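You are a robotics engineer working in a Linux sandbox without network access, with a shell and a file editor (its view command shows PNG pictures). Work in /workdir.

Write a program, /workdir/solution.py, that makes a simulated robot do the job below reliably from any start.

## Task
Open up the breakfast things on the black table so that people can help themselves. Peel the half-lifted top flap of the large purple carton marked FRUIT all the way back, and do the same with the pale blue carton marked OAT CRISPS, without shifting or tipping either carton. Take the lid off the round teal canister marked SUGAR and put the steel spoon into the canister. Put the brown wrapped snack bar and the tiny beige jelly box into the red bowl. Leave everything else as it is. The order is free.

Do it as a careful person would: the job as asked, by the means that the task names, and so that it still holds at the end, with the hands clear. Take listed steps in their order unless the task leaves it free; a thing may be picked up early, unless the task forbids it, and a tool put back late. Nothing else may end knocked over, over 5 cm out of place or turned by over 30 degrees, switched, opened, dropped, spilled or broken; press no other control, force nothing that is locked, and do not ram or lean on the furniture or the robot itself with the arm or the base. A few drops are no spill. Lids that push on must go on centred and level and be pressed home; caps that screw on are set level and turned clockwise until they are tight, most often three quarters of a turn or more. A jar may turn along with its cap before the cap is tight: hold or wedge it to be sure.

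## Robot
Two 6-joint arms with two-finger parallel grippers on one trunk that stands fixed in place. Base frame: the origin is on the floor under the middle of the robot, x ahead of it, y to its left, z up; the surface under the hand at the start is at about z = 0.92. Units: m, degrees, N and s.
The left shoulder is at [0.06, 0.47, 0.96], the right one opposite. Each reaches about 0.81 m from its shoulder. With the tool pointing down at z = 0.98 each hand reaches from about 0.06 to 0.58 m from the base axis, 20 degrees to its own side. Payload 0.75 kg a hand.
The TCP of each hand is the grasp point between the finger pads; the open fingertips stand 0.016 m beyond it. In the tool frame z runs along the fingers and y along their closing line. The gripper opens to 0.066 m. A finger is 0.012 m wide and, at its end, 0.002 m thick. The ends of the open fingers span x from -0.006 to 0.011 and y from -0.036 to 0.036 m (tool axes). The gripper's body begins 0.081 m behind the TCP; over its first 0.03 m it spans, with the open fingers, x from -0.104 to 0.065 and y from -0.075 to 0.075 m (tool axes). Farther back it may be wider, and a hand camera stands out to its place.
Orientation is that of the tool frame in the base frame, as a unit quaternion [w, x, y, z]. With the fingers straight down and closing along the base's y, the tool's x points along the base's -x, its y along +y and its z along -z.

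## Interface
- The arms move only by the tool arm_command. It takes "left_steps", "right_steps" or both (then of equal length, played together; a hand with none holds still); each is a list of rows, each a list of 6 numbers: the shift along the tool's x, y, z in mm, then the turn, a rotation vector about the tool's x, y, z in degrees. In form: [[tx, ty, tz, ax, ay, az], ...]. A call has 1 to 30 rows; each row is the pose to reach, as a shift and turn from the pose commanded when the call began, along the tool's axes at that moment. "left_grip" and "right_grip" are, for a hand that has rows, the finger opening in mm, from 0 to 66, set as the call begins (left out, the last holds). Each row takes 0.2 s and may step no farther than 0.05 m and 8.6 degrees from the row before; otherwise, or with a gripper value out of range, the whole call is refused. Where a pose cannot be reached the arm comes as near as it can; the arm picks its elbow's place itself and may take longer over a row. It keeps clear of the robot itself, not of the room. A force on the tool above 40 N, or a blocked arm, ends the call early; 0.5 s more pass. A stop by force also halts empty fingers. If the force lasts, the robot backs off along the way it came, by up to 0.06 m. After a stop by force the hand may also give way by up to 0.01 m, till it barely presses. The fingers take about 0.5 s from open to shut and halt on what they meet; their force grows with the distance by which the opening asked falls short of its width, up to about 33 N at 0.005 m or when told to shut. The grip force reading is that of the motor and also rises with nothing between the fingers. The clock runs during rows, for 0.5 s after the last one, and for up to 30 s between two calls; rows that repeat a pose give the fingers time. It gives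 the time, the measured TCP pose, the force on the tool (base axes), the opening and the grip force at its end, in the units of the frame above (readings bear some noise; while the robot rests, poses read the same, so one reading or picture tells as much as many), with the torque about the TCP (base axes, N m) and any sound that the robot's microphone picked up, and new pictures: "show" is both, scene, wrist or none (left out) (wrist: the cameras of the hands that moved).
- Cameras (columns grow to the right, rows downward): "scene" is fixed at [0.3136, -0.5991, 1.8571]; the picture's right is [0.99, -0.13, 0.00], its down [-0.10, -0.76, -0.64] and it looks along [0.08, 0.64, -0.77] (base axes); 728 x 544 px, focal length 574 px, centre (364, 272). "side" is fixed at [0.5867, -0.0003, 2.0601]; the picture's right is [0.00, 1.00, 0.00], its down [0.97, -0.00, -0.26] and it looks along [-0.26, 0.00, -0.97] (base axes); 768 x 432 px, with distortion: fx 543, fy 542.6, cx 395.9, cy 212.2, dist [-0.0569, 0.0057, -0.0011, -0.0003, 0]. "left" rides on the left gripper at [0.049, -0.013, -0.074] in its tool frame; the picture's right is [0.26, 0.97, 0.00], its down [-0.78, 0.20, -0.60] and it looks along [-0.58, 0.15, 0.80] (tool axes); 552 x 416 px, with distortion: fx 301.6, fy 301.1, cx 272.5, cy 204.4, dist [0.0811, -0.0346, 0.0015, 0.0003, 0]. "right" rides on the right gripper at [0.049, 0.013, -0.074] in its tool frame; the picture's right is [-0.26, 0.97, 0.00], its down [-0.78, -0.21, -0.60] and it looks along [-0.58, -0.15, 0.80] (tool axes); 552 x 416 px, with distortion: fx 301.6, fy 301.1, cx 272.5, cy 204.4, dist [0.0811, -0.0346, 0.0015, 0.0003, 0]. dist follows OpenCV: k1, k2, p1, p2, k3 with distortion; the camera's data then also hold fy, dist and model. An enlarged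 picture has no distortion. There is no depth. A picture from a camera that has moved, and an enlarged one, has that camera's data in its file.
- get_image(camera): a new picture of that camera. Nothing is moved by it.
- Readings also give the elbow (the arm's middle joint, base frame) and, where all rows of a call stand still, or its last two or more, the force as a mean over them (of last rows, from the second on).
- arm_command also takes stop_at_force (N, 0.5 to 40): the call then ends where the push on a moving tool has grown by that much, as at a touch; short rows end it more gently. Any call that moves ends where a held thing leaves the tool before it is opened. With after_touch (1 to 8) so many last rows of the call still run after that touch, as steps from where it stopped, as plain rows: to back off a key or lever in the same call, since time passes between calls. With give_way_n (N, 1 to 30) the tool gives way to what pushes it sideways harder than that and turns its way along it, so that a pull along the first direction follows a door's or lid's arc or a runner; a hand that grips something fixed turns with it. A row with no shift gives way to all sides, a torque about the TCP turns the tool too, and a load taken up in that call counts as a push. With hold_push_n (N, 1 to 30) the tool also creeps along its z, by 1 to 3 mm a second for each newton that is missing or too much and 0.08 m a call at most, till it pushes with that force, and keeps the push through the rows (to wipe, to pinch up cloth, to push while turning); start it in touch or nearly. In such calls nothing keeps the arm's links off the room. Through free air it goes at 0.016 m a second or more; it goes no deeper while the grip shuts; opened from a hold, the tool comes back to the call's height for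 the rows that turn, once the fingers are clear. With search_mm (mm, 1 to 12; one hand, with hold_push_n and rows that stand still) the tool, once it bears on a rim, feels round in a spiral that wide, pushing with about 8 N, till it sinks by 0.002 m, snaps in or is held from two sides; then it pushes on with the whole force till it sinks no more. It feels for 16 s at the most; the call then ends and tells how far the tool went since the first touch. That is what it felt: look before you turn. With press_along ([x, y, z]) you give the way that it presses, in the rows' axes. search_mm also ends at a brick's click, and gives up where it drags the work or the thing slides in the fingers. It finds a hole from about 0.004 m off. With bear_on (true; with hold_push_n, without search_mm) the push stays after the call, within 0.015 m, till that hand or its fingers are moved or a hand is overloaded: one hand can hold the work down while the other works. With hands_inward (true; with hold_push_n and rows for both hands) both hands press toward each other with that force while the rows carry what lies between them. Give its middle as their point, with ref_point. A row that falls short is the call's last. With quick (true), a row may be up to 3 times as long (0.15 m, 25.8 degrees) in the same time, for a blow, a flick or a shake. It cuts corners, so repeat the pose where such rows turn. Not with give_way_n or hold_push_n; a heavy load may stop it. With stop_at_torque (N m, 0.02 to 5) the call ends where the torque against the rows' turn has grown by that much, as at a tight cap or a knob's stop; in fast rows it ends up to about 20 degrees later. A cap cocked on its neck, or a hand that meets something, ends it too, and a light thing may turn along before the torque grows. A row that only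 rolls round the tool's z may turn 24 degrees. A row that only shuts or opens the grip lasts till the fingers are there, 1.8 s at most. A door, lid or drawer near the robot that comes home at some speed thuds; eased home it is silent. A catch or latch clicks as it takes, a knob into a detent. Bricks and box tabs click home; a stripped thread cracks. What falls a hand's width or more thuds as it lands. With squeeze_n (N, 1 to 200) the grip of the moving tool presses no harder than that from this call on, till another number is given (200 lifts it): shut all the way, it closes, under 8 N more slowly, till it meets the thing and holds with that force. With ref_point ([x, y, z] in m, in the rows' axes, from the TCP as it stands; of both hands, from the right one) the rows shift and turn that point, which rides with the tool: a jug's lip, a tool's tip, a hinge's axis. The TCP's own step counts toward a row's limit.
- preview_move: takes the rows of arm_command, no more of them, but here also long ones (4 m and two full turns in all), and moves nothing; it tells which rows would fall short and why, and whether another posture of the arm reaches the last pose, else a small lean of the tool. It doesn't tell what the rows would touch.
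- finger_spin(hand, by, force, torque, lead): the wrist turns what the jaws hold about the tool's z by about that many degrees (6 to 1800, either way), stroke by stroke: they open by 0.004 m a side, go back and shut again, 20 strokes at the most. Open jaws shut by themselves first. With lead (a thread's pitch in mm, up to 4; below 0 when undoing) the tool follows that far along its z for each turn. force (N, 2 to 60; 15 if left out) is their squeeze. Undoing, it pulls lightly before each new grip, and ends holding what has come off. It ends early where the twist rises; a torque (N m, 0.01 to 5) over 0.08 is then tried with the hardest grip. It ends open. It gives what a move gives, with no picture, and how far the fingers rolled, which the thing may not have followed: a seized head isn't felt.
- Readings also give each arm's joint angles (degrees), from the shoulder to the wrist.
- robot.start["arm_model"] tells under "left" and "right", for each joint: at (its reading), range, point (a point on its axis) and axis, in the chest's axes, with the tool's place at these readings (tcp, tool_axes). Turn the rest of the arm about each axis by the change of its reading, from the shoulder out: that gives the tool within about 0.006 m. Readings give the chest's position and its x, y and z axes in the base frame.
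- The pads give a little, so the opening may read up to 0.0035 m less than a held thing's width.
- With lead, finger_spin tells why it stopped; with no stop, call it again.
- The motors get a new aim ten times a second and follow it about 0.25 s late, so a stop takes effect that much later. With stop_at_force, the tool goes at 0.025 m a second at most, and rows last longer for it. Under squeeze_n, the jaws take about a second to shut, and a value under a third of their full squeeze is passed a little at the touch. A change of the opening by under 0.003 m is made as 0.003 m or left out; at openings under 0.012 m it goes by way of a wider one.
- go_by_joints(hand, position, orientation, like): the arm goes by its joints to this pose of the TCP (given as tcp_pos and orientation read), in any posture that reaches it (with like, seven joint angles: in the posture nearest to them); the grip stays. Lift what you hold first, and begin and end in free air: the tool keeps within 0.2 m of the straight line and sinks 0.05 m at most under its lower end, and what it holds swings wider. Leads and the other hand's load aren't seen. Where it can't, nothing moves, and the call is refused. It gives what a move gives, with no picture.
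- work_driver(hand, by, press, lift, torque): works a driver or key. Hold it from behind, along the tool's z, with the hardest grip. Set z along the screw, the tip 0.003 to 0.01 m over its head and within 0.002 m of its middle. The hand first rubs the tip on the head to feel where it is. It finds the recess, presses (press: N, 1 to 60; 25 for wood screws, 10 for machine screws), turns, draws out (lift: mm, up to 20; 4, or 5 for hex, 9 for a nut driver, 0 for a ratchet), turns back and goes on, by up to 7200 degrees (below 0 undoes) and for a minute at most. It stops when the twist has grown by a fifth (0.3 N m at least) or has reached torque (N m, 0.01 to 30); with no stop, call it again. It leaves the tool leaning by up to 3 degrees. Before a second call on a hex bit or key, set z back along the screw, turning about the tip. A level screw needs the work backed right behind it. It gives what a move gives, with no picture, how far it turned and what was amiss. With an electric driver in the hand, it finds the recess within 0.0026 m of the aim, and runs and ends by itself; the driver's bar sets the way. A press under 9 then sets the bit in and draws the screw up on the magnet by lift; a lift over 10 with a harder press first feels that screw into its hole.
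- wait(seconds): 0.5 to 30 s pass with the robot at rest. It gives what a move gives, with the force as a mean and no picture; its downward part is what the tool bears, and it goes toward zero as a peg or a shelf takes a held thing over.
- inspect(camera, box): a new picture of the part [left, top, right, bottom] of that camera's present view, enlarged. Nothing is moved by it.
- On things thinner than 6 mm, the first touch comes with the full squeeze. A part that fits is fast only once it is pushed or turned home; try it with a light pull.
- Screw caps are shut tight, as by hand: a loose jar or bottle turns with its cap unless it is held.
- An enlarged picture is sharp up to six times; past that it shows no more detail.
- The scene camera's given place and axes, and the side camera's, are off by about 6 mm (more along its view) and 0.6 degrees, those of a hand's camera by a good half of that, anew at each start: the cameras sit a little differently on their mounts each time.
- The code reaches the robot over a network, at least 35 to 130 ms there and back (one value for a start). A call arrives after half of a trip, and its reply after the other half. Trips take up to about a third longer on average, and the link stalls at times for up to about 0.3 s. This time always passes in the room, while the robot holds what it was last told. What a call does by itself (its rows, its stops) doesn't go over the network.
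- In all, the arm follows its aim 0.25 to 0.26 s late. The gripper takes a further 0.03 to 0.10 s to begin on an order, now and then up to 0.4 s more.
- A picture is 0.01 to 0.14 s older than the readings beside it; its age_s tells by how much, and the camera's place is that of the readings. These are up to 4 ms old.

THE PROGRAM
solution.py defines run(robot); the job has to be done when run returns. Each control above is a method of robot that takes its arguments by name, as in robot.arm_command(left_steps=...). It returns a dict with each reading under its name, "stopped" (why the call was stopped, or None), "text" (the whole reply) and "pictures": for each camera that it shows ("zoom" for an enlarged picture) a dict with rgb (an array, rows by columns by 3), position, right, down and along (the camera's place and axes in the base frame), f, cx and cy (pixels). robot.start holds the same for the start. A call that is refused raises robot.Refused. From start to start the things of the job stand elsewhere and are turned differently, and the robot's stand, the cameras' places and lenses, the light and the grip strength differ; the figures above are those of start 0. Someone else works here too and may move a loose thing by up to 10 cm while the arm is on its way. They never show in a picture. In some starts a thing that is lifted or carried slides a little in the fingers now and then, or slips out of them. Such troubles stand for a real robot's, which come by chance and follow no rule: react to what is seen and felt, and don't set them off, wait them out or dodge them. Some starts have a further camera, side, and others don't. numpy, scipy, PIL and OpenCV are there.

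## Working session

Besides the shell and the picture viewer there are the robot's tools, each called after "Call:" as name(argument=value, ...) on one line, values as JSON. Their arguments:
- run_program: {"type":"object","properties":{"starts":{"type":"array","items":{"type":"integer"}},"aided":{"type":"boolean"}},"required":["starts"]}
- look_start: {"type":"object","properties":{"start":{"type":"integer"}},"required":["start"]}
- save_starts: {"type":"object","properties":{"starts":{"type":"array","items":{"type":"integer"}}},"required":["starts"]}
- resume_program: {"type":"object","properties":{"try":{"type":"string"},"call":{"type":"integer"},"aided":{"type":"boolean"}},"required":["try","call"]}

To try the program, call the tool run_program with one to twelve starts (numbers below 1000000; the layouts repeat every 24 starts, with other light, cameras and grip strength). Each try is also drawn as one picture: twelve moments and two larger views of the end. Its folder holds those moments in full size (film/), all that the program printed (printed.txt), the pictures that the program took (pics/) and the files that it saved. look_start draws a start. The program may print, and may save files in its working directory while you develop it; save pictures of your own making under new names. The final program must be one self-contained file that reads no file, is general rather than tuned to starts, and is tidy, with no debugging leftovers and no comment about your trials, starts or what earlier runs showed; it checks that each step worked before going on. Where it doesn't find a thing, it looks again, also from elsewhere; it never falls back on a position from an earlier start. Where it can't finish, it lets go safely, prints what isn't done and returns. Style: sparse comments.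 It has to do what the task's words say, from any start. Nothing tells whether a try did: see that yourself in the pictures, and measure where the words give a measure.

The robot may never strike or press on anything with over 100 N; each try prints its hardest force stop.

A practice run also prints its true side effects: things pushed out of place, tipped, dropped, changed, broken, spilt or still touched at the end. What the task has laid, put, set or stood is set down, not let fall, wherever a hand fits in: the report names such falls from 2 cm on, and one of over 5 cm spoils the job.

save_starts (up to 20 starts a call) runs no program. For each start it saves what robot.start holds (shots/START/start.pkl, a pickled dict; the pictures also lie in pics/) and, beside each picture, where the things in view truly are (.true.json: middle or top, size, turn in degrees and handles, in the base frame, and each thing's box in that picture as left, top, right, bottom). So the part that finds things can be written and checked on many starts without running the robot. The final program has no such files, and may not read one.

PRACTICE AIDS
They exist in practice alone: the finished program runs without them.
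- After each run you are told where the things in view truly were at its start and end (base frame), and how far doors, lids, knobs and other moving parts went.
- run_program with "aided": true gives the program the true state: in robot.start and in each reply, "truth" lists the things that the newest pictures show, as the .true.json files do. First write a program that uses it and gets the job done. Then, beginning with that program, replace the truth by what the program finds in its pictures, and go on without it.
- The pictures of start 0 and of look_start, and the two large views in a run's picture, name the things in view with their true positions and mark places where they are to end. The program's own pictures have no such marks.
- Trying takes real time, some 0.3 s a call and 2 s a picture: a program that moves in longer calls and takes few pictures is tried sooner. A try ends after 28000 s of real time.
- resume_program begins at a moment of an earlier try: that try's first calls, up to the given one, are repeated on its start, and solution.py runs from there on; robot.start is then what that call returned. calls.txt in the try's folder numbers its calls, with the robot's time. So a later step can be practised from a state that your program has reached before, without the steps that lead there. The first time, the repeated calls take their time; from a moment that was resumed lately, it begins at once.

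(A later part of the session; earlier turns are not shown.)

Call:
run_program(starts=[116,120,121,124,125,126,127,128,129,130,131,132])

```text
start 116: the program ran to its end; ended at 472 s after 369 calls; force stops 0; side effects: none; picture: runs/038_start116/film.png
truly, at the start (base frame, m): pastry box flap middle [0.552, 0.119, 1.13], turned to 39.6 degrees (shut 0.0, open 170.0); oat cereal box flap middle [0.552, -0.131, 1.135], turned to 39.8 degrees (shut 0.0, open 170.0); canister middle [0.372, 0.051, 0.987], turned -102.0 degrees; spoon middle [0.314, 0.237, 0.929], turned 63.0 degrees; snack bar middle [0.411, -0.335, 0.931], turned -76.0 degrees; bowl middle [0.408, -0.126, 0.946], turned 80.0 degrees; jelly box middle [0.623, -0.27, 0.945], turned -72.0 degrees; raisin box middle [0.347, -0.688, 0.987], turned 0.0 degrees; can of soup middle [0.478, -0.69, 0.975], turned -70.0 degrees; sponge middle [0.57, -0.395, 0.936]; shortbread box middle [0.583, -0.575, 0.957], turned -87.0 degrees; camera power brick middle [0.595, 0.485, 0.935], turned -90.0 degrees; rice cake box middle [0.365, -0.816, 1.005], turned -96.0 degrees; right table drawer middle [0.425, -0.48, 0.781], slid to 0.0 (shut 0.0, open 0.33); camera mains cord middle [0.416, 0.574, 0.761]; pastry pack middle [0.561, 0.173, 0.994], turned -90.0 degrees
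truly, at the end (base frame, m): pastry box flap middle [0.606, 0.119, 1.117], turned to 170.0 degrees (shut 0.0, open 170.0); oat cereal box flap middle [0.602, -0.131, 1.124], turned to 169.4 degrees (shut 0.0, open 170.0); canister middle [0.371, 0.05, 0.987], turned -100.0 degrees; spoon middle [0.383, 0.031, 1.009], turned 120.0 degrees; snack bar middle [0.408, -0.125, 0.961], turned -137.0 degrees; bowl middle [0.408, -0.126, 0.946], turned 80.0 degrees; jelly box middle [0.428, -0.149, 0.965], turned -137.0 degrees; raisin box middle [0.347, -0.688, 0.987], turned 0.0 degrees; lid middle [0.459, 0.341, 0.942], turned -60.0 degrees; can of soup middle [0.478, -0.69, 0.975], turned -70.0 degrees; sponge middle [0.57, -0.395, 0.936]; shortbread box middle [0.583, -0.575, 0.957], turned -87.0 degrees; camera power brick middle [0.595, 0.485, 0.935], turned -90.0 degrees; rice cake box middle [0.365, -0.816, 1.005], turned -96.0 degrees; right table drawer middle [0.425, -0.48, 0.781], slid to 0.0 (shut 0.0, open 0.33); pastry pack middle [0.539, 0.173, 0.994], turned -90.0 degrees
truly, parts that move: pastry box flap turns from 0 (shut) to 170 (open) degrees: 39.6 at the start, 39.6 to 170 on the way, 170 at the end; oat cereal box flap turns from 0 (shut) to 170 (open) degrees: 39.8 at the start, 39.8 to 169.4 on the way, 169.4 at the end; right table drawer slides from 0 (shut) to 330 (open) mm: 0 at the start, 0 to 0 on the way, 0 at the end; left table drawer slides from 0 (shut) to 330 (open) mm: 0 at the start, 0 to 0 on the way, 0 at the end
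Setback: the bar has moved
All done.

start 120: the program ran to its end; ended at 426 s after 355 calls; force stops 0; side effects: none; picture: runs/038_start120/film.png
truly, at the start (base frame, m): pastry box flap middle [0.552, 0.208, 1.13], turned to 39.6 degrees (shut 0.0, open 170.0); oat cereal box flap middle [0.552, -0.042, 1.135], turned to 39.8 degrees (shut 0.0, open 170.0); canister middle [0.386, 0.162, 0.987], turned 76.0 degrees; spoon middle [0.343, 0.324, 0.929], turned 164.0 degrees; snack bar middle [0.341, -0.225, 0.931], turned 60.0 degrees; bowl middle [0.364, -0.055, 0.946], turned 172.0 degrees; jelly box middle [0.565, -0.3, 0.945], turned -176.0 degrees; lid middle [0.386, 0.162, 1.063], turned 76.0 degrees; sponge middle [0.57, -0.495, 0.936]; pastry pack middle [0.539, 0.262, 0.994], turned -90.0 degrees; raisin box middle [0.347, -0.788, 0.987], turned 0.0 degrees; pastry pack middle [0.561, 0.262, 0.994], turned -90.0 degrees; camera power brick middle [0.595, 0.385, 0.935], turned -90.0 degrees; pastry box middle [0.55, 0.208, 1.015], turned -90.0 degrees; shortbread box middle [0.583, -0.675, 0.957], turned -87.0 degrees; can of soup middle [0.478, -0.79, 0.975], turned -70.0 degrees
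truly, at the end (base frame, m): pastry box flap middle [0.606, 0.208, 1.117], turned to 170.0 degrees (shut 0.0, open 170.0); oat cereal box flap middle [0.603, -0.043, 1.124], turned to 170.0 degrees (shut 0.0, open 170.0); canister middle [0.386, 0.162, 0.987], turned 76.0 degrees; spoon middle [0.408, 0.154, 1.01], turned 144.0 degrees; snack bar middle [0.368, -0.055, 0.961], turned 59.0 degrees; bowl middle [0.365, -0.055, 0.946], turned 173.0 degrees; jelly box middle [0.34, -0.04, 0.964], turned -121.0 degrees; lid middle [0.398, 0.402, 0.942], turned 96.0 degrees; sponge middle [0.57, -0.495, 0.936]; pastry pack middle [0.539, 0.262, 0.994], turned -90.0 degrees; raisin box middle [0.347, -0.788, 0.987], turned 0.0 degrees; pastry pack middle [0.561, 0.262, 0.994], turned -90.0 degrees; camera power brick middle [0.595, 0.385, 0.935], turned -90.0 degrees; pastry box middle [0.55, 0.208, 1.015], turned -90.0 degrees; shortbread box middle [0.583, -0.675, 0.957], turned -87.0 degrees; camera mains cord middle [0.416, 0.474, 0.761]
truly, parts that move: pastry box flap turns from 0 (shut) to 170 (open) degrees: 39.6 at the start, 39.6 to 170 on the way, 170 at the end; oat cereal box flap turns from 0 (shut) to 170 (open) degrees: 39.8 at the start, 39.8 to 170 on the way, 170 at the end; right table drawer slides from 0 (shut) to 330 (open) mm: 0 at the start, 0 to 0 on the way, 0 at the end; left table drawer slides from 0 (shut) to 330 (open) mm: 0 at the start, 0 to 0 on the way, 0 at the end
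All done.

start 121: the program ran to its end; ended at 474 s after 372 calls; force stops 0; side effects: none; picture: runs/038_start121/film.png
truly, at the start (base frame, m): pastry box flap middle [0.552, 0.216, 1.13], turned to 39.6 degrees (shut 0.0, open 170.0); oat cereal box flap middle [0.552, -0.034, 1.135], turned to 39.8 degrees (shut 0.0, open 170.0); canister middle [0.364, 0.15, 0.987], turned -11.0 degrees; spoon middle [0.357, 0.392, 0.929], turned -130.0 degrees; snack bar middle [0.37, -0.167, 0.931], turned -13.0 degrees; bowl middle [0.357, -0.012, 0.946], turned -86.0 degrees; jelly box middle [0.434, -0.291, 0.945], turned 28.0 degrees; raisin box middle [0.347, -0.688, 0.987], turned 0.0 degrees; can of soup middle [0.478, -0.69, 0.975], turned -70.0 degrees; lid middle [0.364, 0.15, 1.063], turned -11.0 degrees; pastry pack middle [0.539, 0.27, 0.994], turned -90.0 degrees; sponge middle [0.57, -0.395, 0.936]; shortbread box middle [0.583, -0.575, 0.957], turned -87.0 degrees; pastry pack middle [0.561, 0.27, 0.994], turned -90.0 degrees; camera power brick middle [0.595, 0.485, 0.935], turned -90.0 degrees; rice cake box middle [0.365, -0.816, 1.005], turned -96.0 degrees
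truly, at the end (base frame, m): pastry box flap middle [0.606, 0.216, 1.117], turned to 170.0 degrees (shut 0.0, open 170.0); oat cereal box flap middle [0.602, -0.034, 1.125], turned to 168.8 degrees (shut 0.0, open 170.0); canister middle [0.364, 0.15, 0.987], turned -10.0 degrees; spoon middle [0.38, 0.137, 1.009], turned 135.0 degrees; snack bar middle [0.354, -0.01, 0.962], turned 58.0 degrees; bowl middle [0.357, -0.012, 0.946], turned -86.0 degrees; jelly box middle [0.382, -0.026, 0.962], turned 59.0 degrees; raisin box middle [0.347, -0.688, 0.987], turned 0.0 degrees; lid middle [0.441, 0.321, 0.942], turned -29.0 degrees; can of soup middle [0.478, -0.69, 0.975], turned -70.0 degrees; pastry pack middle [0.539, 0.27, 0.994], turned -90.0 degrees; sponge middle [0.57, -0.395, 0.936]; shortbread box middle [0.583, -0.575, 0.957], turned -87.0 degrees; pastry pack middle [0.561, 0.27, 0.994], turned -90.0 degrees; camera power brick middle [0.595, 0.485, 0.935], turned -90.0 degrees; rice cake box middle [0.365, -0.816, 1.005], turned -96.0 degrees
truly, parts that move: pastry box flap turns from 0 (shut) to 170 (open) degrees: 39.6 at the start, 39.6 to 170 on the way, 170 at the end; oat cereal box flap turns from 0 (shut) to 170 (open) degrees: 39.8 at the start, 39.8 to 168.8 on the way, 168.8 at the end; right table drawer slides from 0 (shut) to 330 (open) mm: 0 at the start, 0 to 0 on the way, 0 at the end; left table drawer slides from 0 (shut) to 330 (open) mm: 0 at the start, 0 to 0 on the way, 0 at the end
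Setback: the bar is not in view
All done.

start 124: the program ran to its end; ended at 410 s after 354 calls; force stops 0; side effects: none; picture: runs/038_start124/film.png
truly, at the start (base frame, m): pastry box flap middle [0.552, 0.202, 1.13], turned to 39.6 degrees (shut 0.0, open 170.0); oat cereal box flap middle [0.552, -0.048, 1.135], turned to 39.8 degrees (shut 0.0, open 170.0); canister middle [0.371, 0.13, 0.987], turned -159.0 degrees; spoon middle [0.351, 0.26, 0.929], turned 11.0 degrees; snack bar middle [0.295, -0.18, 0.931], turned 99.0 degrees; bowl middle [0.431, -0.075, 0.946], turned 4.0 degrees; jelly box middle [0.38, -0.25, 0.945], turned -80.0 degrees; sponge middle [0.57, -0.495, 0.936]; pastry pack middle [0.539, 0.256, 0.994], turned -90.0 degrees; lid middle [0.371, 0.13, 1.063], turned -159.0 degrees; raisin box middle [0.347, -0.788, 0.987], turned 0.0 degrees; pastry pack middle [0.561, 0.256, 0.994], turned -90.0 degrees; camera power brick middle [0.595, 0.385, 0.935], turned -90.0 degrees; pastry box middle [0.55, 0.202, 1.015], turned -90.0 degrees; shortbread box middle [0.583, -0.675, 0.957], turned -87.0 degrees; can of soup middle [0.478, -0.79, 0.975], turned -70.0 degrees
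truly, at the end (base frame, m): pastry box flap middle [0.607, 0.202, 1.117], turned to 170.0 degrees (shut 0.0, open 170.0); oat cereal box flap middle [0.602, -0.048, 1.125], turned to 168.8 degrees (shut 0.0, open 170.0); canister middle [0.371, 0.13, 0.987], turned -159.0 degrees; spoon middle [0.388, 0.114, 1.01], turned 135.0 degrees; snack bar middle [0.434, -0.076, 0.962], turned 44.0 degrees; bowl middle [0.431, -0.075, 0.946], turned 4.0 degrees; jelly box middle [0.409, -0.055, 0.962], turned -138.0 degrees; lid middle [0.358, 0.37, 0.942], turned -139.0 degrees; sponge middle [0.57, -0.495, 0.936]; pastry pack middle [0.539, 0.256, 0.994], turned -90.0 degrees; raisin box middle [0.347, -0.788, 0.987], turned 0.0 degrees; pastry pack middle [0.561, 0.256, 0.994], turned -90.0 degrees; camera power brick middle [0.595, 0.385, 0.935], turned -90.0 degrees; pastry box middle [0.55, 0.202, 1.015], turned -90.0 degrees; shortbread box middle [0.583, -0.675, 0.957], turned -87.0 degrees; can of soup middle [0.478, -0.79, 0.975], turned -70.0 degrees
truly, parts that move: pastry box flap turns from 0 (shut) to 170 (open) degrees: 39.6 at the start, 39.6 to 170 on the way, 170 at the end; oat cereal box flap turns from 0 (shut) to 170 (open) degrees: 39.8 at the start, 39.8 to 168.8 on the way, 168.8 at the end; right table drawer slides from 0 (shut) to 330 (open) mm: 0 at the start, 0 to 0 on the way, 0 at the end; left table drawer slides from 0 (shut) to 330 (open) mm: 0 at the start, 0 to 0 on the way, 0 at the end
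All done.

start 125: the program ran to its end; ended at 453 s after 373 calls; force stops 0; side effects: none; picture: runs/038_start125/film.png
truly, at the start (base frame, m): pastry box flap middle [0.552, 0.049, 1.13], turned to 39.6 degrees (shut 0.0, open 170.0); oat cereal box flap middle [0.552, -0.201, 1.135], turned to 39.8 degrees (shut 0.0, open 170.0); canister middle [0.43, 0.032, 0.987], turned -65.0 degrees; spoon middle [0.413, 0.188, 0.929], turned -171.0 degrees; snack bar middle [0.366, -0.323, 0.931], turned -177.0 degrees; bowl middle [0.406, -0.2, 0.946], turned -180.0 degrees; jelly box middle [0.388, -0.404, 0.945], turned 47.0 degrees; raisin box middle [0.347, -0.688, 0.987], turned 0.0 degrees; can of soup middle [0.478, -0.69, 0.975], turned -70.0 degrees; sponge middle [0.57, -0.395, 0.936]; shortbread box middle [0.583, -0.575, 0.957], turned -87.0 degrees; camera power brick middle [0.595, 0.485, 0.935], turned -90.0 degrees; rice cake box middle [0.365, -0.816, 1.005], turned -96.0 degrees; oat cereal box middle [0.55, -0.201, 1.019], turned -90.0 degrees; right table drawer middle [0.425, -0.48, 0.781], slid to 0.0 (shut 0.0, open 0.33); camera mains cord middle [0.416, 0.574, 0.761]
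truly, at the end (base frame, m): pastry box flap middle [0.606, 0.049, 1.118], turned to 168.0 degrees (shut 0.0, open 170.0); oat cereal box flap middle [0.602, -0.201, 1.126], turned to 166.7 degrees (shut 0.0, open 170.0); canister middle [0.43, 0.032, 0.987], turned -65.0 degrees; spoon middle [0.449, 0.018, 1.01], turned 134.0 degrees; snack bar middle [0.41, -0.199, 0.962], turned -138.0 degrees; bowl middle [0.405, -0.196, 0.946], turned 178.0 degrees; jelly box middle [0.39, -0.176, 0.961], turned 42.0 degrees; raisin box middle [0.347, -0.688, 0.987], turned 0.0 degrees; lid middle [0.398, 0.298, 0.942], turned -25.0 degrees; can of soup middle [0.478, -0.69, 0.975], turned -70.0 degrees; sponge middle [0.57, -0.395, 0.936]; shortbread box middle [0.583, -0.575, 0.957], turned -87.0 degrees; rice cake box middle [0.365, -0.816, 1.005], turned -96.0 degrees; oat cereal box middle [0.55, -0.201, 1.019], turned -90.0 degrees; right table drawer middle [0.425, -0.48, 0.781], slid to 0.0 (shut 0.0, open 0.33)
truly, parts that move: pastry box flap turns from 0 (shut) to 170 (open) degrees: 39.6 at the start, 39.6 to 168 on the way, 168 at the end; oat cereal box flap turns from 0 (shut) to 170 (open) degrees: 39.8 at the start, 39.8 to 166.7 on the way, 166.7 at the end; right table drawer slides from 0 (shut) to 330 (open) mm: 0 at the start, 0 to 0 on the way, 0 at the end; left table drawer slides from 0 (shut) to 330 (open) mm: 0 at the start, 0 to 0 on the way, 0 at the end
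Setback: the bar has moved
All done.

start 126: the program ran to its end; ended at 443 s after 358 calls; force stops 0; side effects: none; picture: runs/038_start126/film.png
truly, at the start (base frame, m): pastry box flap middle [0.602, 0.112, 1.13], turned to 39.6 degrees (shut 0.0, open 170.0); oat cereal box flap middle [0.602, -0.138, 1.135], turned to 39.8 degrees (shut 0.0, open 170.0); canister middle [0.393, 0.056, 0.987], turned -163.0 degrees; spoon middle [0.4, 0.245, 0.929], turned -5.0 degrees; snack bar middle [0.422, -0.39, 0.931], turned -94.0 degrees; bowl middle [0.432, -0.122, 0.946], turned -75.0 degrees; jelly box middle [0.418, -0.27, 0.945], turned 13.0 degrees; raisin box middle [0.397, -0.688, 0.987], turned 0.0 degrees; can of soup middle [0.528, -0.69, 0.975], turned -70.0 degrees; rice cake box middle [0.415, -0.816, 1.005], turned -96.0 degrees; sponge middle [0.62, -0.395, 0.936]; shortbread box middle [0.633, -0.575, 0.957], turned -87.0 degrees; camera power brick middle [0.645, 0.485, 0.935], turned -90.0 degrees; right table drawer middle [0.475, -0.48, 0.781], slid to 0.0 (shut 0.0, open 0.33); lid middle [0.393, 0.056, 1.063], turned -163.0 degrees; camera mains cord middle [0.466, 0.574, 0.761]
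truly, at the end (base frame, m): pastry box flap middle [0.656, 0.112, 1.117], turned to 170.0 degrees (shut 0.0, open 170.0); oat cereal box flap middle [0.653, -0.138, 1.124], turned to 170.0 degrees (shut 0.0, open 170.0); canister middle [0.393, 0.056, 0.987], turned -163.0 degrees; spoon middle [0.41, 0.041, 1.01], turned 135.0 degrees; snack bar middle [0.436, -0.126, 0.963], turned -137.0 degrees; bowl middle [0.433, -0.123, 0.946], turned -75.0 degrees; jelly box middle [0.414, -0.102, 0.957], turned 38.0 degrees; raisin box middle [0.397, -0.688, 0.987], turned 0.0 degrees; lid middle [0.518, 0.357, 0.942], turned -124.0 degrees; can of soup middle [0.528, -0.69, 0.975], turned -70.0 degrees; rice cake box middle [0.415, -0.816, 1.005], turned -96.0 degrees; sponge middle [0.62, -0.395, 0.936]; shortbread box middle [0.633, -0.575, 0.957], turned -87.0 degrees; camera power brick middle [0.645, 0.485, 0.935], turned -90.0 degrees; right table drawer middle [0.475, -0.48, 0.781], slid to 0.0 (shut 0.0, open 0.33); camera mains cord middle [0.466, 0.574, 0.761]
truly, parts that move: pastry box flap turns from 0 (shut) to 170 (open) degrees: 39.6 at the start, 39.6 to 170 on the way, 170 at the end; oat cereal box flap turns from 0 (shut) to 170 (open) degrees: 39.8 at the start, 39.8 to 170 on the way, 170 at the end; right table drawer slides from 0 (shut) to 330 (open) mm: 0 at the start, 0 to 0 on the way, 0 at the end; left table drawer slides from 0 (shut) to 330 (open) mm: 0 at the start, 0 to 0 on the way, 0 at the end
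All done.

start 127: the program ran to its end; ended at 480 s after 418 calls; force stops 0; side effects: none; picture: runs/038_start127/film.png
truly, at the start (base frame, m): pastry box flap middle [0.587, 0.08, 1.13], turned to 39.6 degrees (shut 0.0, open 170.0); oat cereal box flap middle [0.587, -0.17, 1.135], turned to 39.8 degrees (shut 0.0, open 170.0); canister middle [0.346, 0.02, 0.987], turned -109.0 degrees; spoon middle [0.425, 0.13, 0.929], turned 0.0 degrees; snack bar middle [0.339, -0.364, 0.931], turned 74.0 degrees; bowl middle [0.455, -0.159, 0.946], turned 98.0 degrees; jelly box middle [0.461, -0.39, 0.945], turned -2.0 degrees; sponge middle [0.57, -0.495, 0.936]; raisin box middle [0.347, -0.788, 0.987], turned 0.0 degrees; camera power brick middle [0.595, 0.385, 0.935], turned -90.0 degrees; shortbread box middle [0.583, -0.675, 0.957], turned -87.0 degrees; can of soup middle [0.478, -0.79, 0.975], turned -70.0 degrees; right table drawer middle [0.425, -0.58, 0.781], slid to 0.0 (shut 0.0, open 0.33); camera mains cord middle [0.416, 0.474, 0.761]; oat cereal box middle [0.585, -0.17, 1.019], turned -90.0 degrees
truly, at the end (base frame, m): pastry box flap middle [0.641, 0.08, 1.117], turned to 170.0 degrees (shut 0.0, open 170.0); oat cereal box flap middle [0.638, -0.17, 1.125], turned to 167.9 degrees (shut 0.0, open 170.0); canister middle [0.345, 0.02, 0.987], turned -109.0 degrees; spoon middle [0.369, 0.034, 1.01], turned -123.0 degrees; snack bar middle [0.458, -0.161, 0.961], turned 60.0 degrees; bowl middle [0.458, -0.16, 0.946], turned 98.0 degrees; jelly box middle [0.431, -0.144, 0.965], turned 60.0 degrees; lid middle [0.371, 0.244, 0.942], turned -88.0 degrees; sponge middle [0.57, -0.495, 0.936]; raisin box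 middle [0.347, -0.788, 0.987], turned 0.0 degrees; camera power brick middle [0.595, 0.385, 0.935], turned -90.0 degrees; shortbread box middle [0.583, -0.675, 0.957], turned -87.0 degrees; can of soup middle [0.478, -0.79, 0.975], turned -70.0 degrees; camera mains cord middle [0.416, 0.474, 0.761]; right table drawer middle [0.425, -0.58, 0.781], slid to 0.0 (shut 0.0, open 0.33); oat cereal box middle [0.586, -0.17, 1.019], turned -90.0 degrees
truly, parts that move: pastry box flap turns from 0 (shut) to 170 (open) degrees: 39.6 at the start, 39.6 to 170 on the way, 170 at the end; oat cereal box flap turns from 0 (shut) to 170 (open) degrees: 39.8 at the start, 39.8 to 167.9 on the way, 167.9 at the end; right table drawer slides from 0 (shut) to 330 (open) mm: 0 at the start, 0 to 0 on the way, 0 at the end; left table drawer slides from 0 (shut) to 330 (open) mm: 0 at the start, 0 to 0 on the way, 0 at the end
All done.

start 128: the program ran to its end; ended at 427 s after 354 calls; force stops 0; side effects: none; picture: runs/038_start128/film.png
truly, at the start (base frame, m): pastry box flap middle [0.552, 0.064, 1.13], turned to 39.6 degrees (shut 0.0, open 170.0); oat cereal box flap middle [0.552, -0.186, 1.135], turned to 39.8 degrees (shut 0.0, open 170.0); canister middle [0.435, 0.001, 0.987], turned 7.0 degrees; spoon middle [0.353, 0.143, 0.929], turned -179.0 degrees; snack bar middle [0.38, -0.296, 0.931], turned 0.0 degrees; bowl middle [0.352, -0.185, 0.946], turned 7.0 degrees; jelly box middle [0.41, -0.389, 0.945], turned 82.0 degrees; raisin box middle [0.347, -0.688, 0.987], turned 0.0 degrees; can of soup middle [0.478, -0.69, 0.975], turned -70.0 degrees; sponge middle [0.57, -0.395, 0.936]; shortbread box middle [0.583,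 -0.575, 0.957], turned -87.0 degrees; camera power brick middle [0.595, 0.485, 0.935], turned -90.0 degrees; rice cake box middle [0.365, -0.816, 1.005], turned -96.0 degrees; right table drawer middle [0.425, -0.48, 0.781], slid to 0.0 (shut 0.0, open 0.33); oat cereal box middle [0.55, -0.186, 1.019], turned -90.0 degrees; camera mains cord middle [0.416, 0.574, 0.761]
truly, at the end (base frame, m): pastry box flap middle [0.607, 0.064, 1.117], turned to 170.0 degrees (shut 0.0, open 170.0); oat cereal box flap middle [0.604, -0.186, 1.124], turned to 170.0 degrees (shut 0.0, open 170.0); canister middle [0.437, 0.002, 0.987], turned 6.0 degrees; spoon middle [0.453, -0.014, 1.009], turned 135.0 degrees; snack bar middle [0.367, -0.168, 0.955], turned -136.0 degrees; bowl middle [0.353, -0.184, 0.946], turned 7.0 degrees; jelly box middle [0.37, -0.207, 0.964], turned 42.0 degrees; raisin box middle [0.347, -0.688, 0.987], turned 0.0 degrees; lid middle [0.359, 0.263, 0.942], turned 27.0 degrees; can of soup middle [0.478, -0.69, 0.975], turned -70.0 degrees; sponge middle [0.57, -0.395, 0.936]; shortbread box middle [0.583, -0.575, 0.957], turned -87.0 degrees; camera power brick middle [0.595, 0.485, 0.935], turned -90.0 degrees; rice cake box middle [0.365, -0.816, 1.005], turned -96.0 degrees; right table drawer middle [0.425, -0.48, 0.781], slid to 0.0 (shut 0.0, open 0.33); oat cereal box middle [0.551, -0.186, 1.019], turned -90.0 degrees
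truly, parts that move: pastry box flap turns from 0 (shut) to 170 (open) degrees: 39.6 at the start, 39.6 to 170 on the way, 170 at the end; oat cereal box flap turns from 0 (shut) to 170 (open) degrees: 39.8 at the start, 39.8 to 170 on the way, 170 at the end; right table drawer slides from 0 (shut) to 330 (open) mm: 0 at the start, 0 to 0 on the way, 0 at the end; left table drawer slides from 0 (shut) to 330 (open) mm: 0 at the start, 0 to 0 on the way, 0 at the end
All done.

start 129: the program ran to its end; ended at 470 s after 375 calls; force stops 0; side effects: none; picture: runs/038_start129/film.png
truly, at the start (base frame, m): pastry box flap middle [0.552, 0.171, 1.13], turned to 39.6 degrees (shut 0.0, open 170.0); oat cereal box flap middle [0.552, -0.079, 1.135], turned to 39.8 degrees (shut 0.0, open 170.0); canister middle [0.364, 0.1, 0.987], turned -11.0 degrees; spoon middle [0.41, 0.3, 0.929], turned 143.0 degrees; snack bar middle [0.357, -0.251, 0.931], turned -155.0 degrees; bowl middle [0.409, -0.095, 0.946], turned -7.0 degrees; jelly box middle [0.469, -0.328, 0.945], turned 109.0 degrees; raisin box middle [0.347, -0.588, 0.987], turned 0.0 degrees; can of soup middle [0.478, -0.59, 0.975], turned -70.0 degrees; rice cake box middle [0.365, -0.716, 1.005], turned -96.0 degrees; shortbread box middle [0.583, -0.475, 0.957], turned -87.0 degrees; pastry pack middle [0.539, 0.225, 0.994], turned -90.0 degrees; camera power brick middle [0.595, 0.585, 0.935], turned -90.0 degrees; sponge middle [0.57, -0.295, 0.936]; lid middle [0.364, 0.1, 1.063], turned -11.0 degrees; can of vegetables middle [0.52, -0.725, 0.961], turned -90.0 degrees
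truly, at the end (base frame, m): pastry box flap middle [0.607, 0.171, 1.117], turned to 170.0 degrees (shut 0.0, open 170.0); oat cereal box flap middle [0.603, -0.079, 1.124], turned to 170.0 degrees (shut 0.0, open 170.0); canister middle [0.364, 0.1, 0.987], turned -11.0 degrees; spoon middle [0.38, 0.083, 1.01], turned 140.0 degrees; snack bar middle [0.415, -0.098, 0.963], turned -132.0 degrees; bowl middle [0.41, -0.095, 0.946], turned -7.0 degrees; jelly box middle [0.387, -0.074, 0.952], turned -133.0 degrees; raisin box middle [0.347, -0.588, 0.987], turned 0.0 degrees; can of soup middle [0.478, -0.59, 0.975], turned -70.0 degrees; lid middle [0.48, 0.387, 0.942], turned 49.0 degrees; rice cake box middle [0.365, -0.716, 1.005], turned -96.0 degrees; shortbread box middle [0.583, -0.475, 0.957], turned -87.0 degrees; pastry pack middle [0.539, 0.225, 0.994], turned -90.0 degrees; camera power brick middle [0.595, 0.585, 0.935], turned -90.0 degrees; sponge middle [0.57, -0.295, 0.936]; pastry pack middle [0.561, 0.225, 0.994], turned -90.0 degrees
truly, parts that move: pastry box flap turns from 0 (shut) to 170 (open) degrees: 39.6 at the start, 39.6 to 170 on the way, 170 at the end; oat cereal box flap turns from 0 (shut) to 170 (open) degrees: 39.8 at the start, 39.8 to 170 on the way, 170 at the end; right table drawer slides from 0 (shut) to 330 (open) mm: 0 at the start, 0 to 0 on the way, 0 at the end; camera power switch turns from 8 (shut) to -8 (open) degrees: -8 at the start, -8 to -8 on the way, -8 at the end; left table drawer slides from 0 (shut) to 330 (open) mm: 0 at the start, 0 to 0 on the way, 0 at the end
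Setback: the jelly is not in view
All done.

start 130: the program ran to its end; ended at 449 s after 359 calls; force stops 0; side effects: none; picture: runs/038_start130/film.png
truly, at the start (base frame, m): pastry box flap middle [0.552, 0.099, 1.13], turned to 39.6 degrees (shut 0.0, open 170.0); oat cereal box flap middle [0.552, -0.151, 1.135], turned to 39.8 degrees (shut 0.0, open 170.0); canister middle [0.362, 0.041, 0.987], turned 130.0 degrees; spoon middle [0.342, 0.276, 0.929], turned 158.0 degrees; snack bar middle [0.378, -0.337, 0.931], turned -118.0 degrees; bowl middle [0.362, -0.144, 0.946], turned 98.0 degrees; jelly box middle [0.6, -0.306, 0.945], turned -18.0 degrees; raisin box middle [0.347, -0.688, 0.987], turned 0.0 degrees; can of soup middle [0.478, -0.69, 0.975], turned -70.0 degrees; sponge middle [0.57, -0.395, 0.936]; shortbread box middle [0.583, -0.575, 0.957], turned -87.0 degrees; camera power brick middle [0.595, 0.485, 0.935], turned -90.0 degrees; rice cake box middle [0.365, -0.816, 1.005], turned -96.0 degrees; right table drawer middle [0.425, -0.48, 0.781], slid to 0.0 (shut 0.0, open 0.33); pastry pack middle [0.539, 0.153, 0.994], turned -90.0 degrees; camera mains cord middle [0.416, 0.574, 0.761]
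truly, at the end (base frame, m): pastry box flap middle [0.606, 0.099, 1.117], turned to 170.0 degrees (shut 0.0, open 170.0); oat cereal box flap middle [0.603, -0.151, 1.124], turned to 170.0 degrees (shut 0.0, open 170.0); canister middle [0.361, 0.04, 0.987], turned 129.0 degrees; spoon middle [0.372, 0.033, 1.005], turned 115.0 degrees; snack bar middle [0.362, -0.142, 0.964], turned -135.0 degrees; bowl middle [0.362, -0.144, 0.946], turned 98.0 degrees; jelly box middle [0.383, -0.166, 0.965], turned 45.0 degrees; lid middle [0.367, 0.387, 0.942], turned 170.0 degrees; raisin box middle [0.347, -0.688, 0.987], turned 0.0 degrees; can of soup middle [0.478, -0.69, 0.975], turned -70.0 degrees; sponge middle [0.57, -0.395, 0.936]; shortbread box middle [0.583, -0.575, 0.957], turned -87.0 degrees; camera power brick middle [0.595, 0.485, 0.935], turned -90.0 degrees; rice cake box middle [0.365, -0.816, 1.005], turned -96.0 degrees; right table drawer middle [0.425, -0.48, 0.781], slid to 0.0 (shut 0.0, open 0.33); pastry pack middle [0.539, 0.153, 0.994], turned -90.0 degrees
truly, parts that move: pastry box flap turns from 0 (shut) to 170 (open) degrees: 39.6 at the start, 39.6 to 170 on the way, 170 at the end; oat cereal box flap turns from 0 (shut) to 170 (open) degrees: 39.8 at the start, 39.8 to 170 on the way, 170 at the end; right table drawer slides from 0 (shut) to 330 (open) mm: 0 at the start, 0 to 0 on the way, 0 at the end; left table drawer slides from 0 (shut) to 330 (open) mm: 0 at the start, 0 to 0 on the way, 0 at the end
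All done.

start 131: the program ran to its end; ended at 453 s after 355 calls; force stops 0; side effects: none; picture: runs/038_start131/film.png
truly, at the start (base frame, m): pastry box flap middle [0.602, 0.112, 1.13], turned to 39.6 degrees (shut 0.0, open 170.0); oat cereal box flap middle [0.602, -0.138, 1.135], turned to 39.8 degrees (shut 0.0, open 170.0); canister middle [0.427, 0.024, 0.987], turned 168.0 degrees; spoon middle [0.408, 0.167, 0.929], turned 24.0 degrees; snack bar middle [0.417, -0.289, 0.931], turned -169.0 degrees; bowl middle [0.416, -0.14, 0.946], turned -175.0 degrees; jelly box middle [0.525, -0.355, 0.945], turned -5.0 degrees; sponge middle [0.62, -0.545, 0.936]; raisin box middle [0.397, -0.838, 0.987], turned 0.0 degrees; camera power brick middle [0.645, 0.335, 0.935], turned -90.0 degrees; camera mains cord middle [0.466, 0.424, 0.761]; right table drawer middle [0.475, -0.63, 0.781], slid to 0.0 (shut 0.0, open 0.33)
truly, at the end (base frame, m): pastry box flap middle [0.657, 0.112, 1.117], turned to 170.0 degrees (shut 0.0, open 170.0); oat cereal box flap middle [0.652, -0.138, 1.124], turned to 170.0 degrees (shut 0.0, open 170.0); canister middle [0.426, 0.024, 0.987], turned 168.0 degrees; spoon middle [0.44, 0.007, 1.01], turned 138.0 degrees; snack bar middle [0.417, -0.14, 0.961], turned -136.0 degrees; bowl middle [0.416, -0.14, 0.946], turned -175.0 degrees; jelly box middle [0.395, -0.118, 0.965], turned 45.0 degrees; lid middle [0.407, 0.281, 0.942], turned -152.0 degrees; sponge middle [0.62, -0.545, 0.936]; raisin box middle [0.397, -0.838, 0.987], turned 0.0 degrees; camera power brick middle [0.645, 0.335, 0.935], turned -90.0 degrees; camera mains cord middle [0.466, 0.424, 0.761]
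truly, parts that move: pastry box flap turns from 0 (shut) to 170 (open) degrees: 39.6 at the start, 39.6 to 170 on the way, 170 at the end; oat cereal box flap turns from 0 (shut) to 170 (open) degrees: 39.8 at the start, 39.8 to 170 on the way, 170 at the end; right table drawer slides from 0 (shut) to 330 (open) mm: 0 at the start, 0 to 0 on the way, 0 at the end; left table drawer slides from 0 (shut) to 330 (open) mm: 0 at the start, 0 to 0 on the way, 0 at the end
All done.

start 132: the program ran to its end; ended at 455 s after 385 calls; force stops 0; side effects: none; picture: runs/038_start132/film.png
truly, at the start (base frame, m): pastry box flap middle [0.569, 0.13, 1.13], turned to 39.6 degrees (shut 0.0, open 170.0); oat cereal box flap middle [0.569, -0.12, 1.135], turned to 39.8 degrees (shut 0.0, open 170.0); canister middle [0.369, 0.059, 0.987], turned -79.0 degrees; spoon middle [0.379, 0.319, 0.929], turned -115.0 degrees; snack bar middle [0.382, -0.261, 0.931], turned -106.0 degrees; bowl middle [0.381, -0.096, 0.946], turned 94.0 degrees; jelly box middle [0.49, -0.304, 0.945], turned -10.0 degrees; raisin box middle [0.397, -0.738, 0.987], turned 0.0 degrees; sponge middle [0.62, -0.445, 0.936]; can of soup middle [0.528, -0.74, 0.975], turned -70.0 degrees; camera power brick middle [0.645, 0.435, 0.935], turned -90.0 degrees; pastry pack middle [0.556, 0.184, 0.994], turned -90.0 degrees; shortbread box middle [0.633, -0.625, 0.957], turned -87.0 degrees; right table drawer middle [0.475, -0.53, 0.781], slid to 0.0 (shut 0.0, open 0.33); lid middle [0.369, 0.059, 1.063], turned -79.0 degrees; camera mains cord middle [0.466, 0.524, 0.761]
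truly, at the end (base frame, m): pastry box flap middle [0.623, 0.13, 1.117], turned to 170.0 degrees (shut 0.0, open 170.0); oat cereal box flap middle [0.619, -0.12, 1.125], turned to 167.2 degrees (shut 0.0, open 170.0); canister middle [0.369, 0.059, 0.987], turned -78.0 degrees; spoon middle [0.378, 0.037, 1.01], turned 122.0 degrees; snack bar middle [0.384, -0.097, 0.963], turned -134.0 degrees; bowl middle [0.381, -0.096, 0.946], turned 93.0 degrees; jelly box middle [0.365, -0.072, 0.963], turned 47.0 degrees; raisin box middle [0.397, -0.738, 0.987], turned 0.0 degrees; lid middle [0.535, 0.329, 0.942], turned -38.0 degrees; sponge middle [0.62, -0.445, 0.936]; can of soup middle [0.528, -0.74, 0.975], turned -70.0 degrees; camera power brick middle [0.645, 0.435, 0.935], turned -90.0 degrees; pastry pack middle [0.556, 0.184, 0.994], turned -90.0 degrees; shortbread box middle [0.633, -0.625, 0.957], turned -87.0 degrees; right table drawer middle [0.475, -0.53, 0.781], slid to 0.0 (shut 0.0, open 0.33); pastry pack middle [0.578, 0.184, 0.994], turned -90.0 degrees
truly, parts that move: pastry box flap turns from 0 (shut) to 170 (open) degrees: 39.6 at the start, 39.6 to 170 on the way, 170 at the end; oat cereal box flap turns from 0 (shut) to 170 (open) degrees: 39.8 at the start, 39.8 to 167.2 on the way, 167.2 at the end; right table drawer slides from 0 (shut) to 330 (open) mm: 0 at the start, 0 to 0 on the way, 0 at the end; left table drawer slides from 0 (shut) to 330 (open) mm: 0 at the start, 0 to 0 on the way, 0 at the end
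Setback: the left arm stopped in row 5 (left hand): the held thing left the tool; the commanded pose is now the measured one
All done.
```

View /workdir/runs/038_start132/film.png

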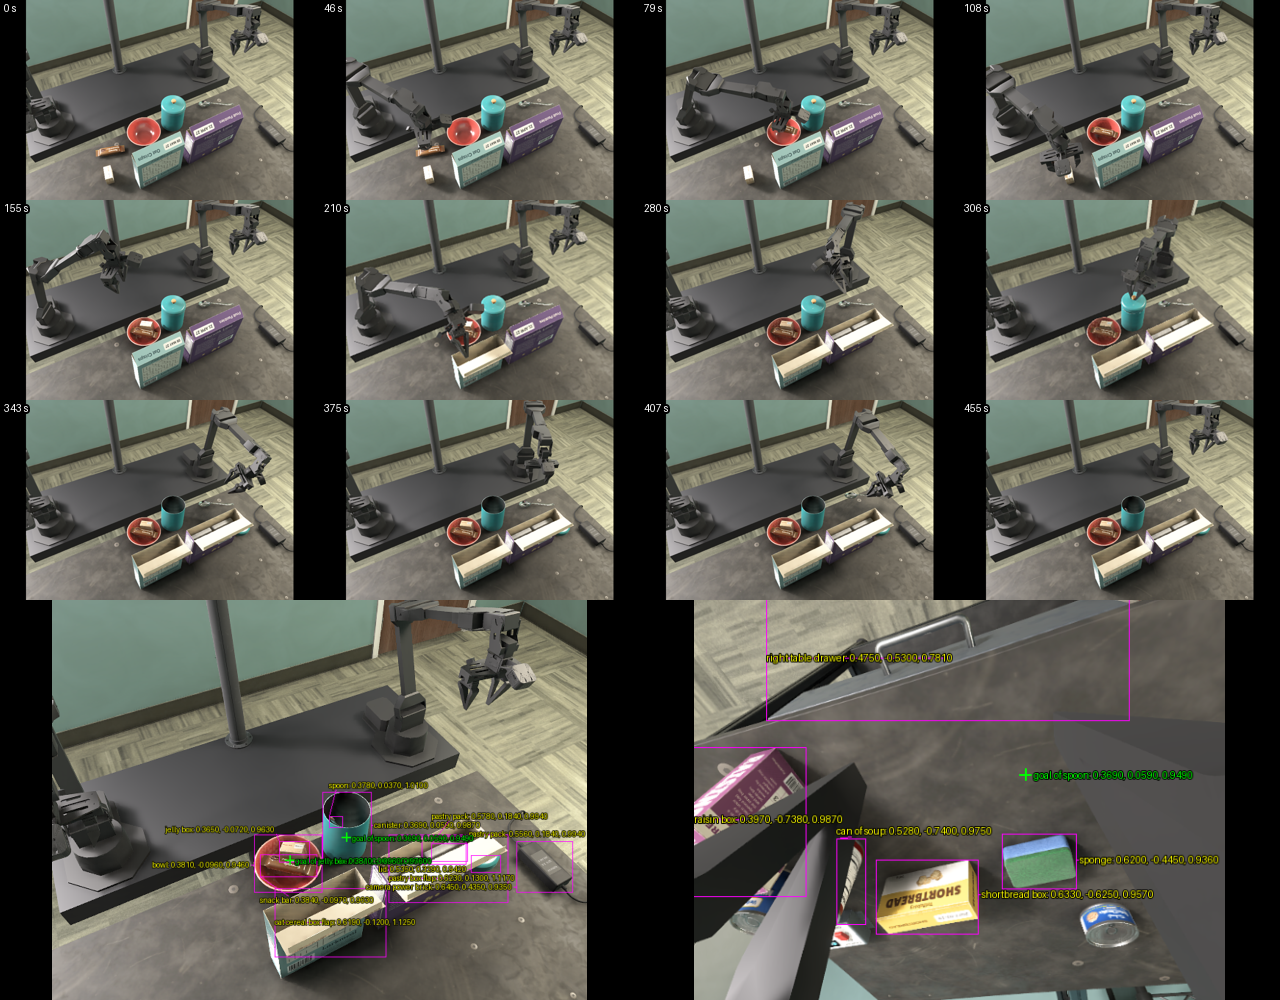

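```bash
cd /workdir; ls runs/038_start128/film; grep -n "stop" runs/038_start132/calls.txt | head -5 | cut -c1-250; sed -n 1,3p runs/038_start132/calls.txt | cut -c1-200; cat dev/pics.py
```

```text
00_0s.png
01_47s.png
02_76s.png
03_102s.png
04_144s.png
05_170s.png
06_235s.png
07_283s.png
08_327s.png
09_353s.png
10_384s.png
11_427s.png
1 4.3 s arm_command
2 4.4 s get_image
3 8.6 s arm_command
import sys, glob, cv2, numpy as np
run, cols, scale = sys.argv[1], int(sys.argv[2]), float(sys.argv[3])
ims = []
for n in sys.argv[4].split(','):
    p = glob.glob(f'/workdir/runs/{run}/pics/{int(n):03d}_*.png')[0]
    im = cv2.imread(p)
    im = cv2.resize(im, (int(552*scale), int(416*scale)), interpolation=cv2.INTER_AREA)
    cv2.putText(im, n, (4, 16), 0, 0.5, (0, 255, 255), 1)
    ims.append(im)
while len(ims) % cols: ims.append(np.zeros_like(ims[0]))
cv2.imwrite('/workdir/view/m.png', np.vstack([np.hstack(ims[i:i+cols]) for i in range(0, len(ims), cols)]))
```

```bash
cd /workdir; cat > dev/ends.py <<'E'
"""python3 dev/ends.py RUNNO : crop of the last film frame of each try"""
import sys,glob,cv2,numpy as np
ims=[]
for d in sorted(glob.glob('/workdir/runs/%s_start*'%sys.argv[1])):
    im=cv2.imread(sorted(glob.glob(d+'/film/11_*.png'))[0]);h,w=im.shape[:2]
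    im=im[int(h*.42):int(h*.95),int(w*.27):int(w*.92)];im=cv2.resize(im,(400,245),interpolation=cv2.INTER_AREA)
    cv2.putText(im,d.split('start')[1],(4,16),0,.5,(0,255,255),1);ims.append(im)
while len(ims)%3: ims.append(ims[0]*0)
cv2.imwrite('/workdir/view/m.png',np.vstack([np.hstack(ims[i:i+3]) for i in range(0,len(ims),3)]))
E
python3 dev/ends.py 038
```

```text
(no output)
```

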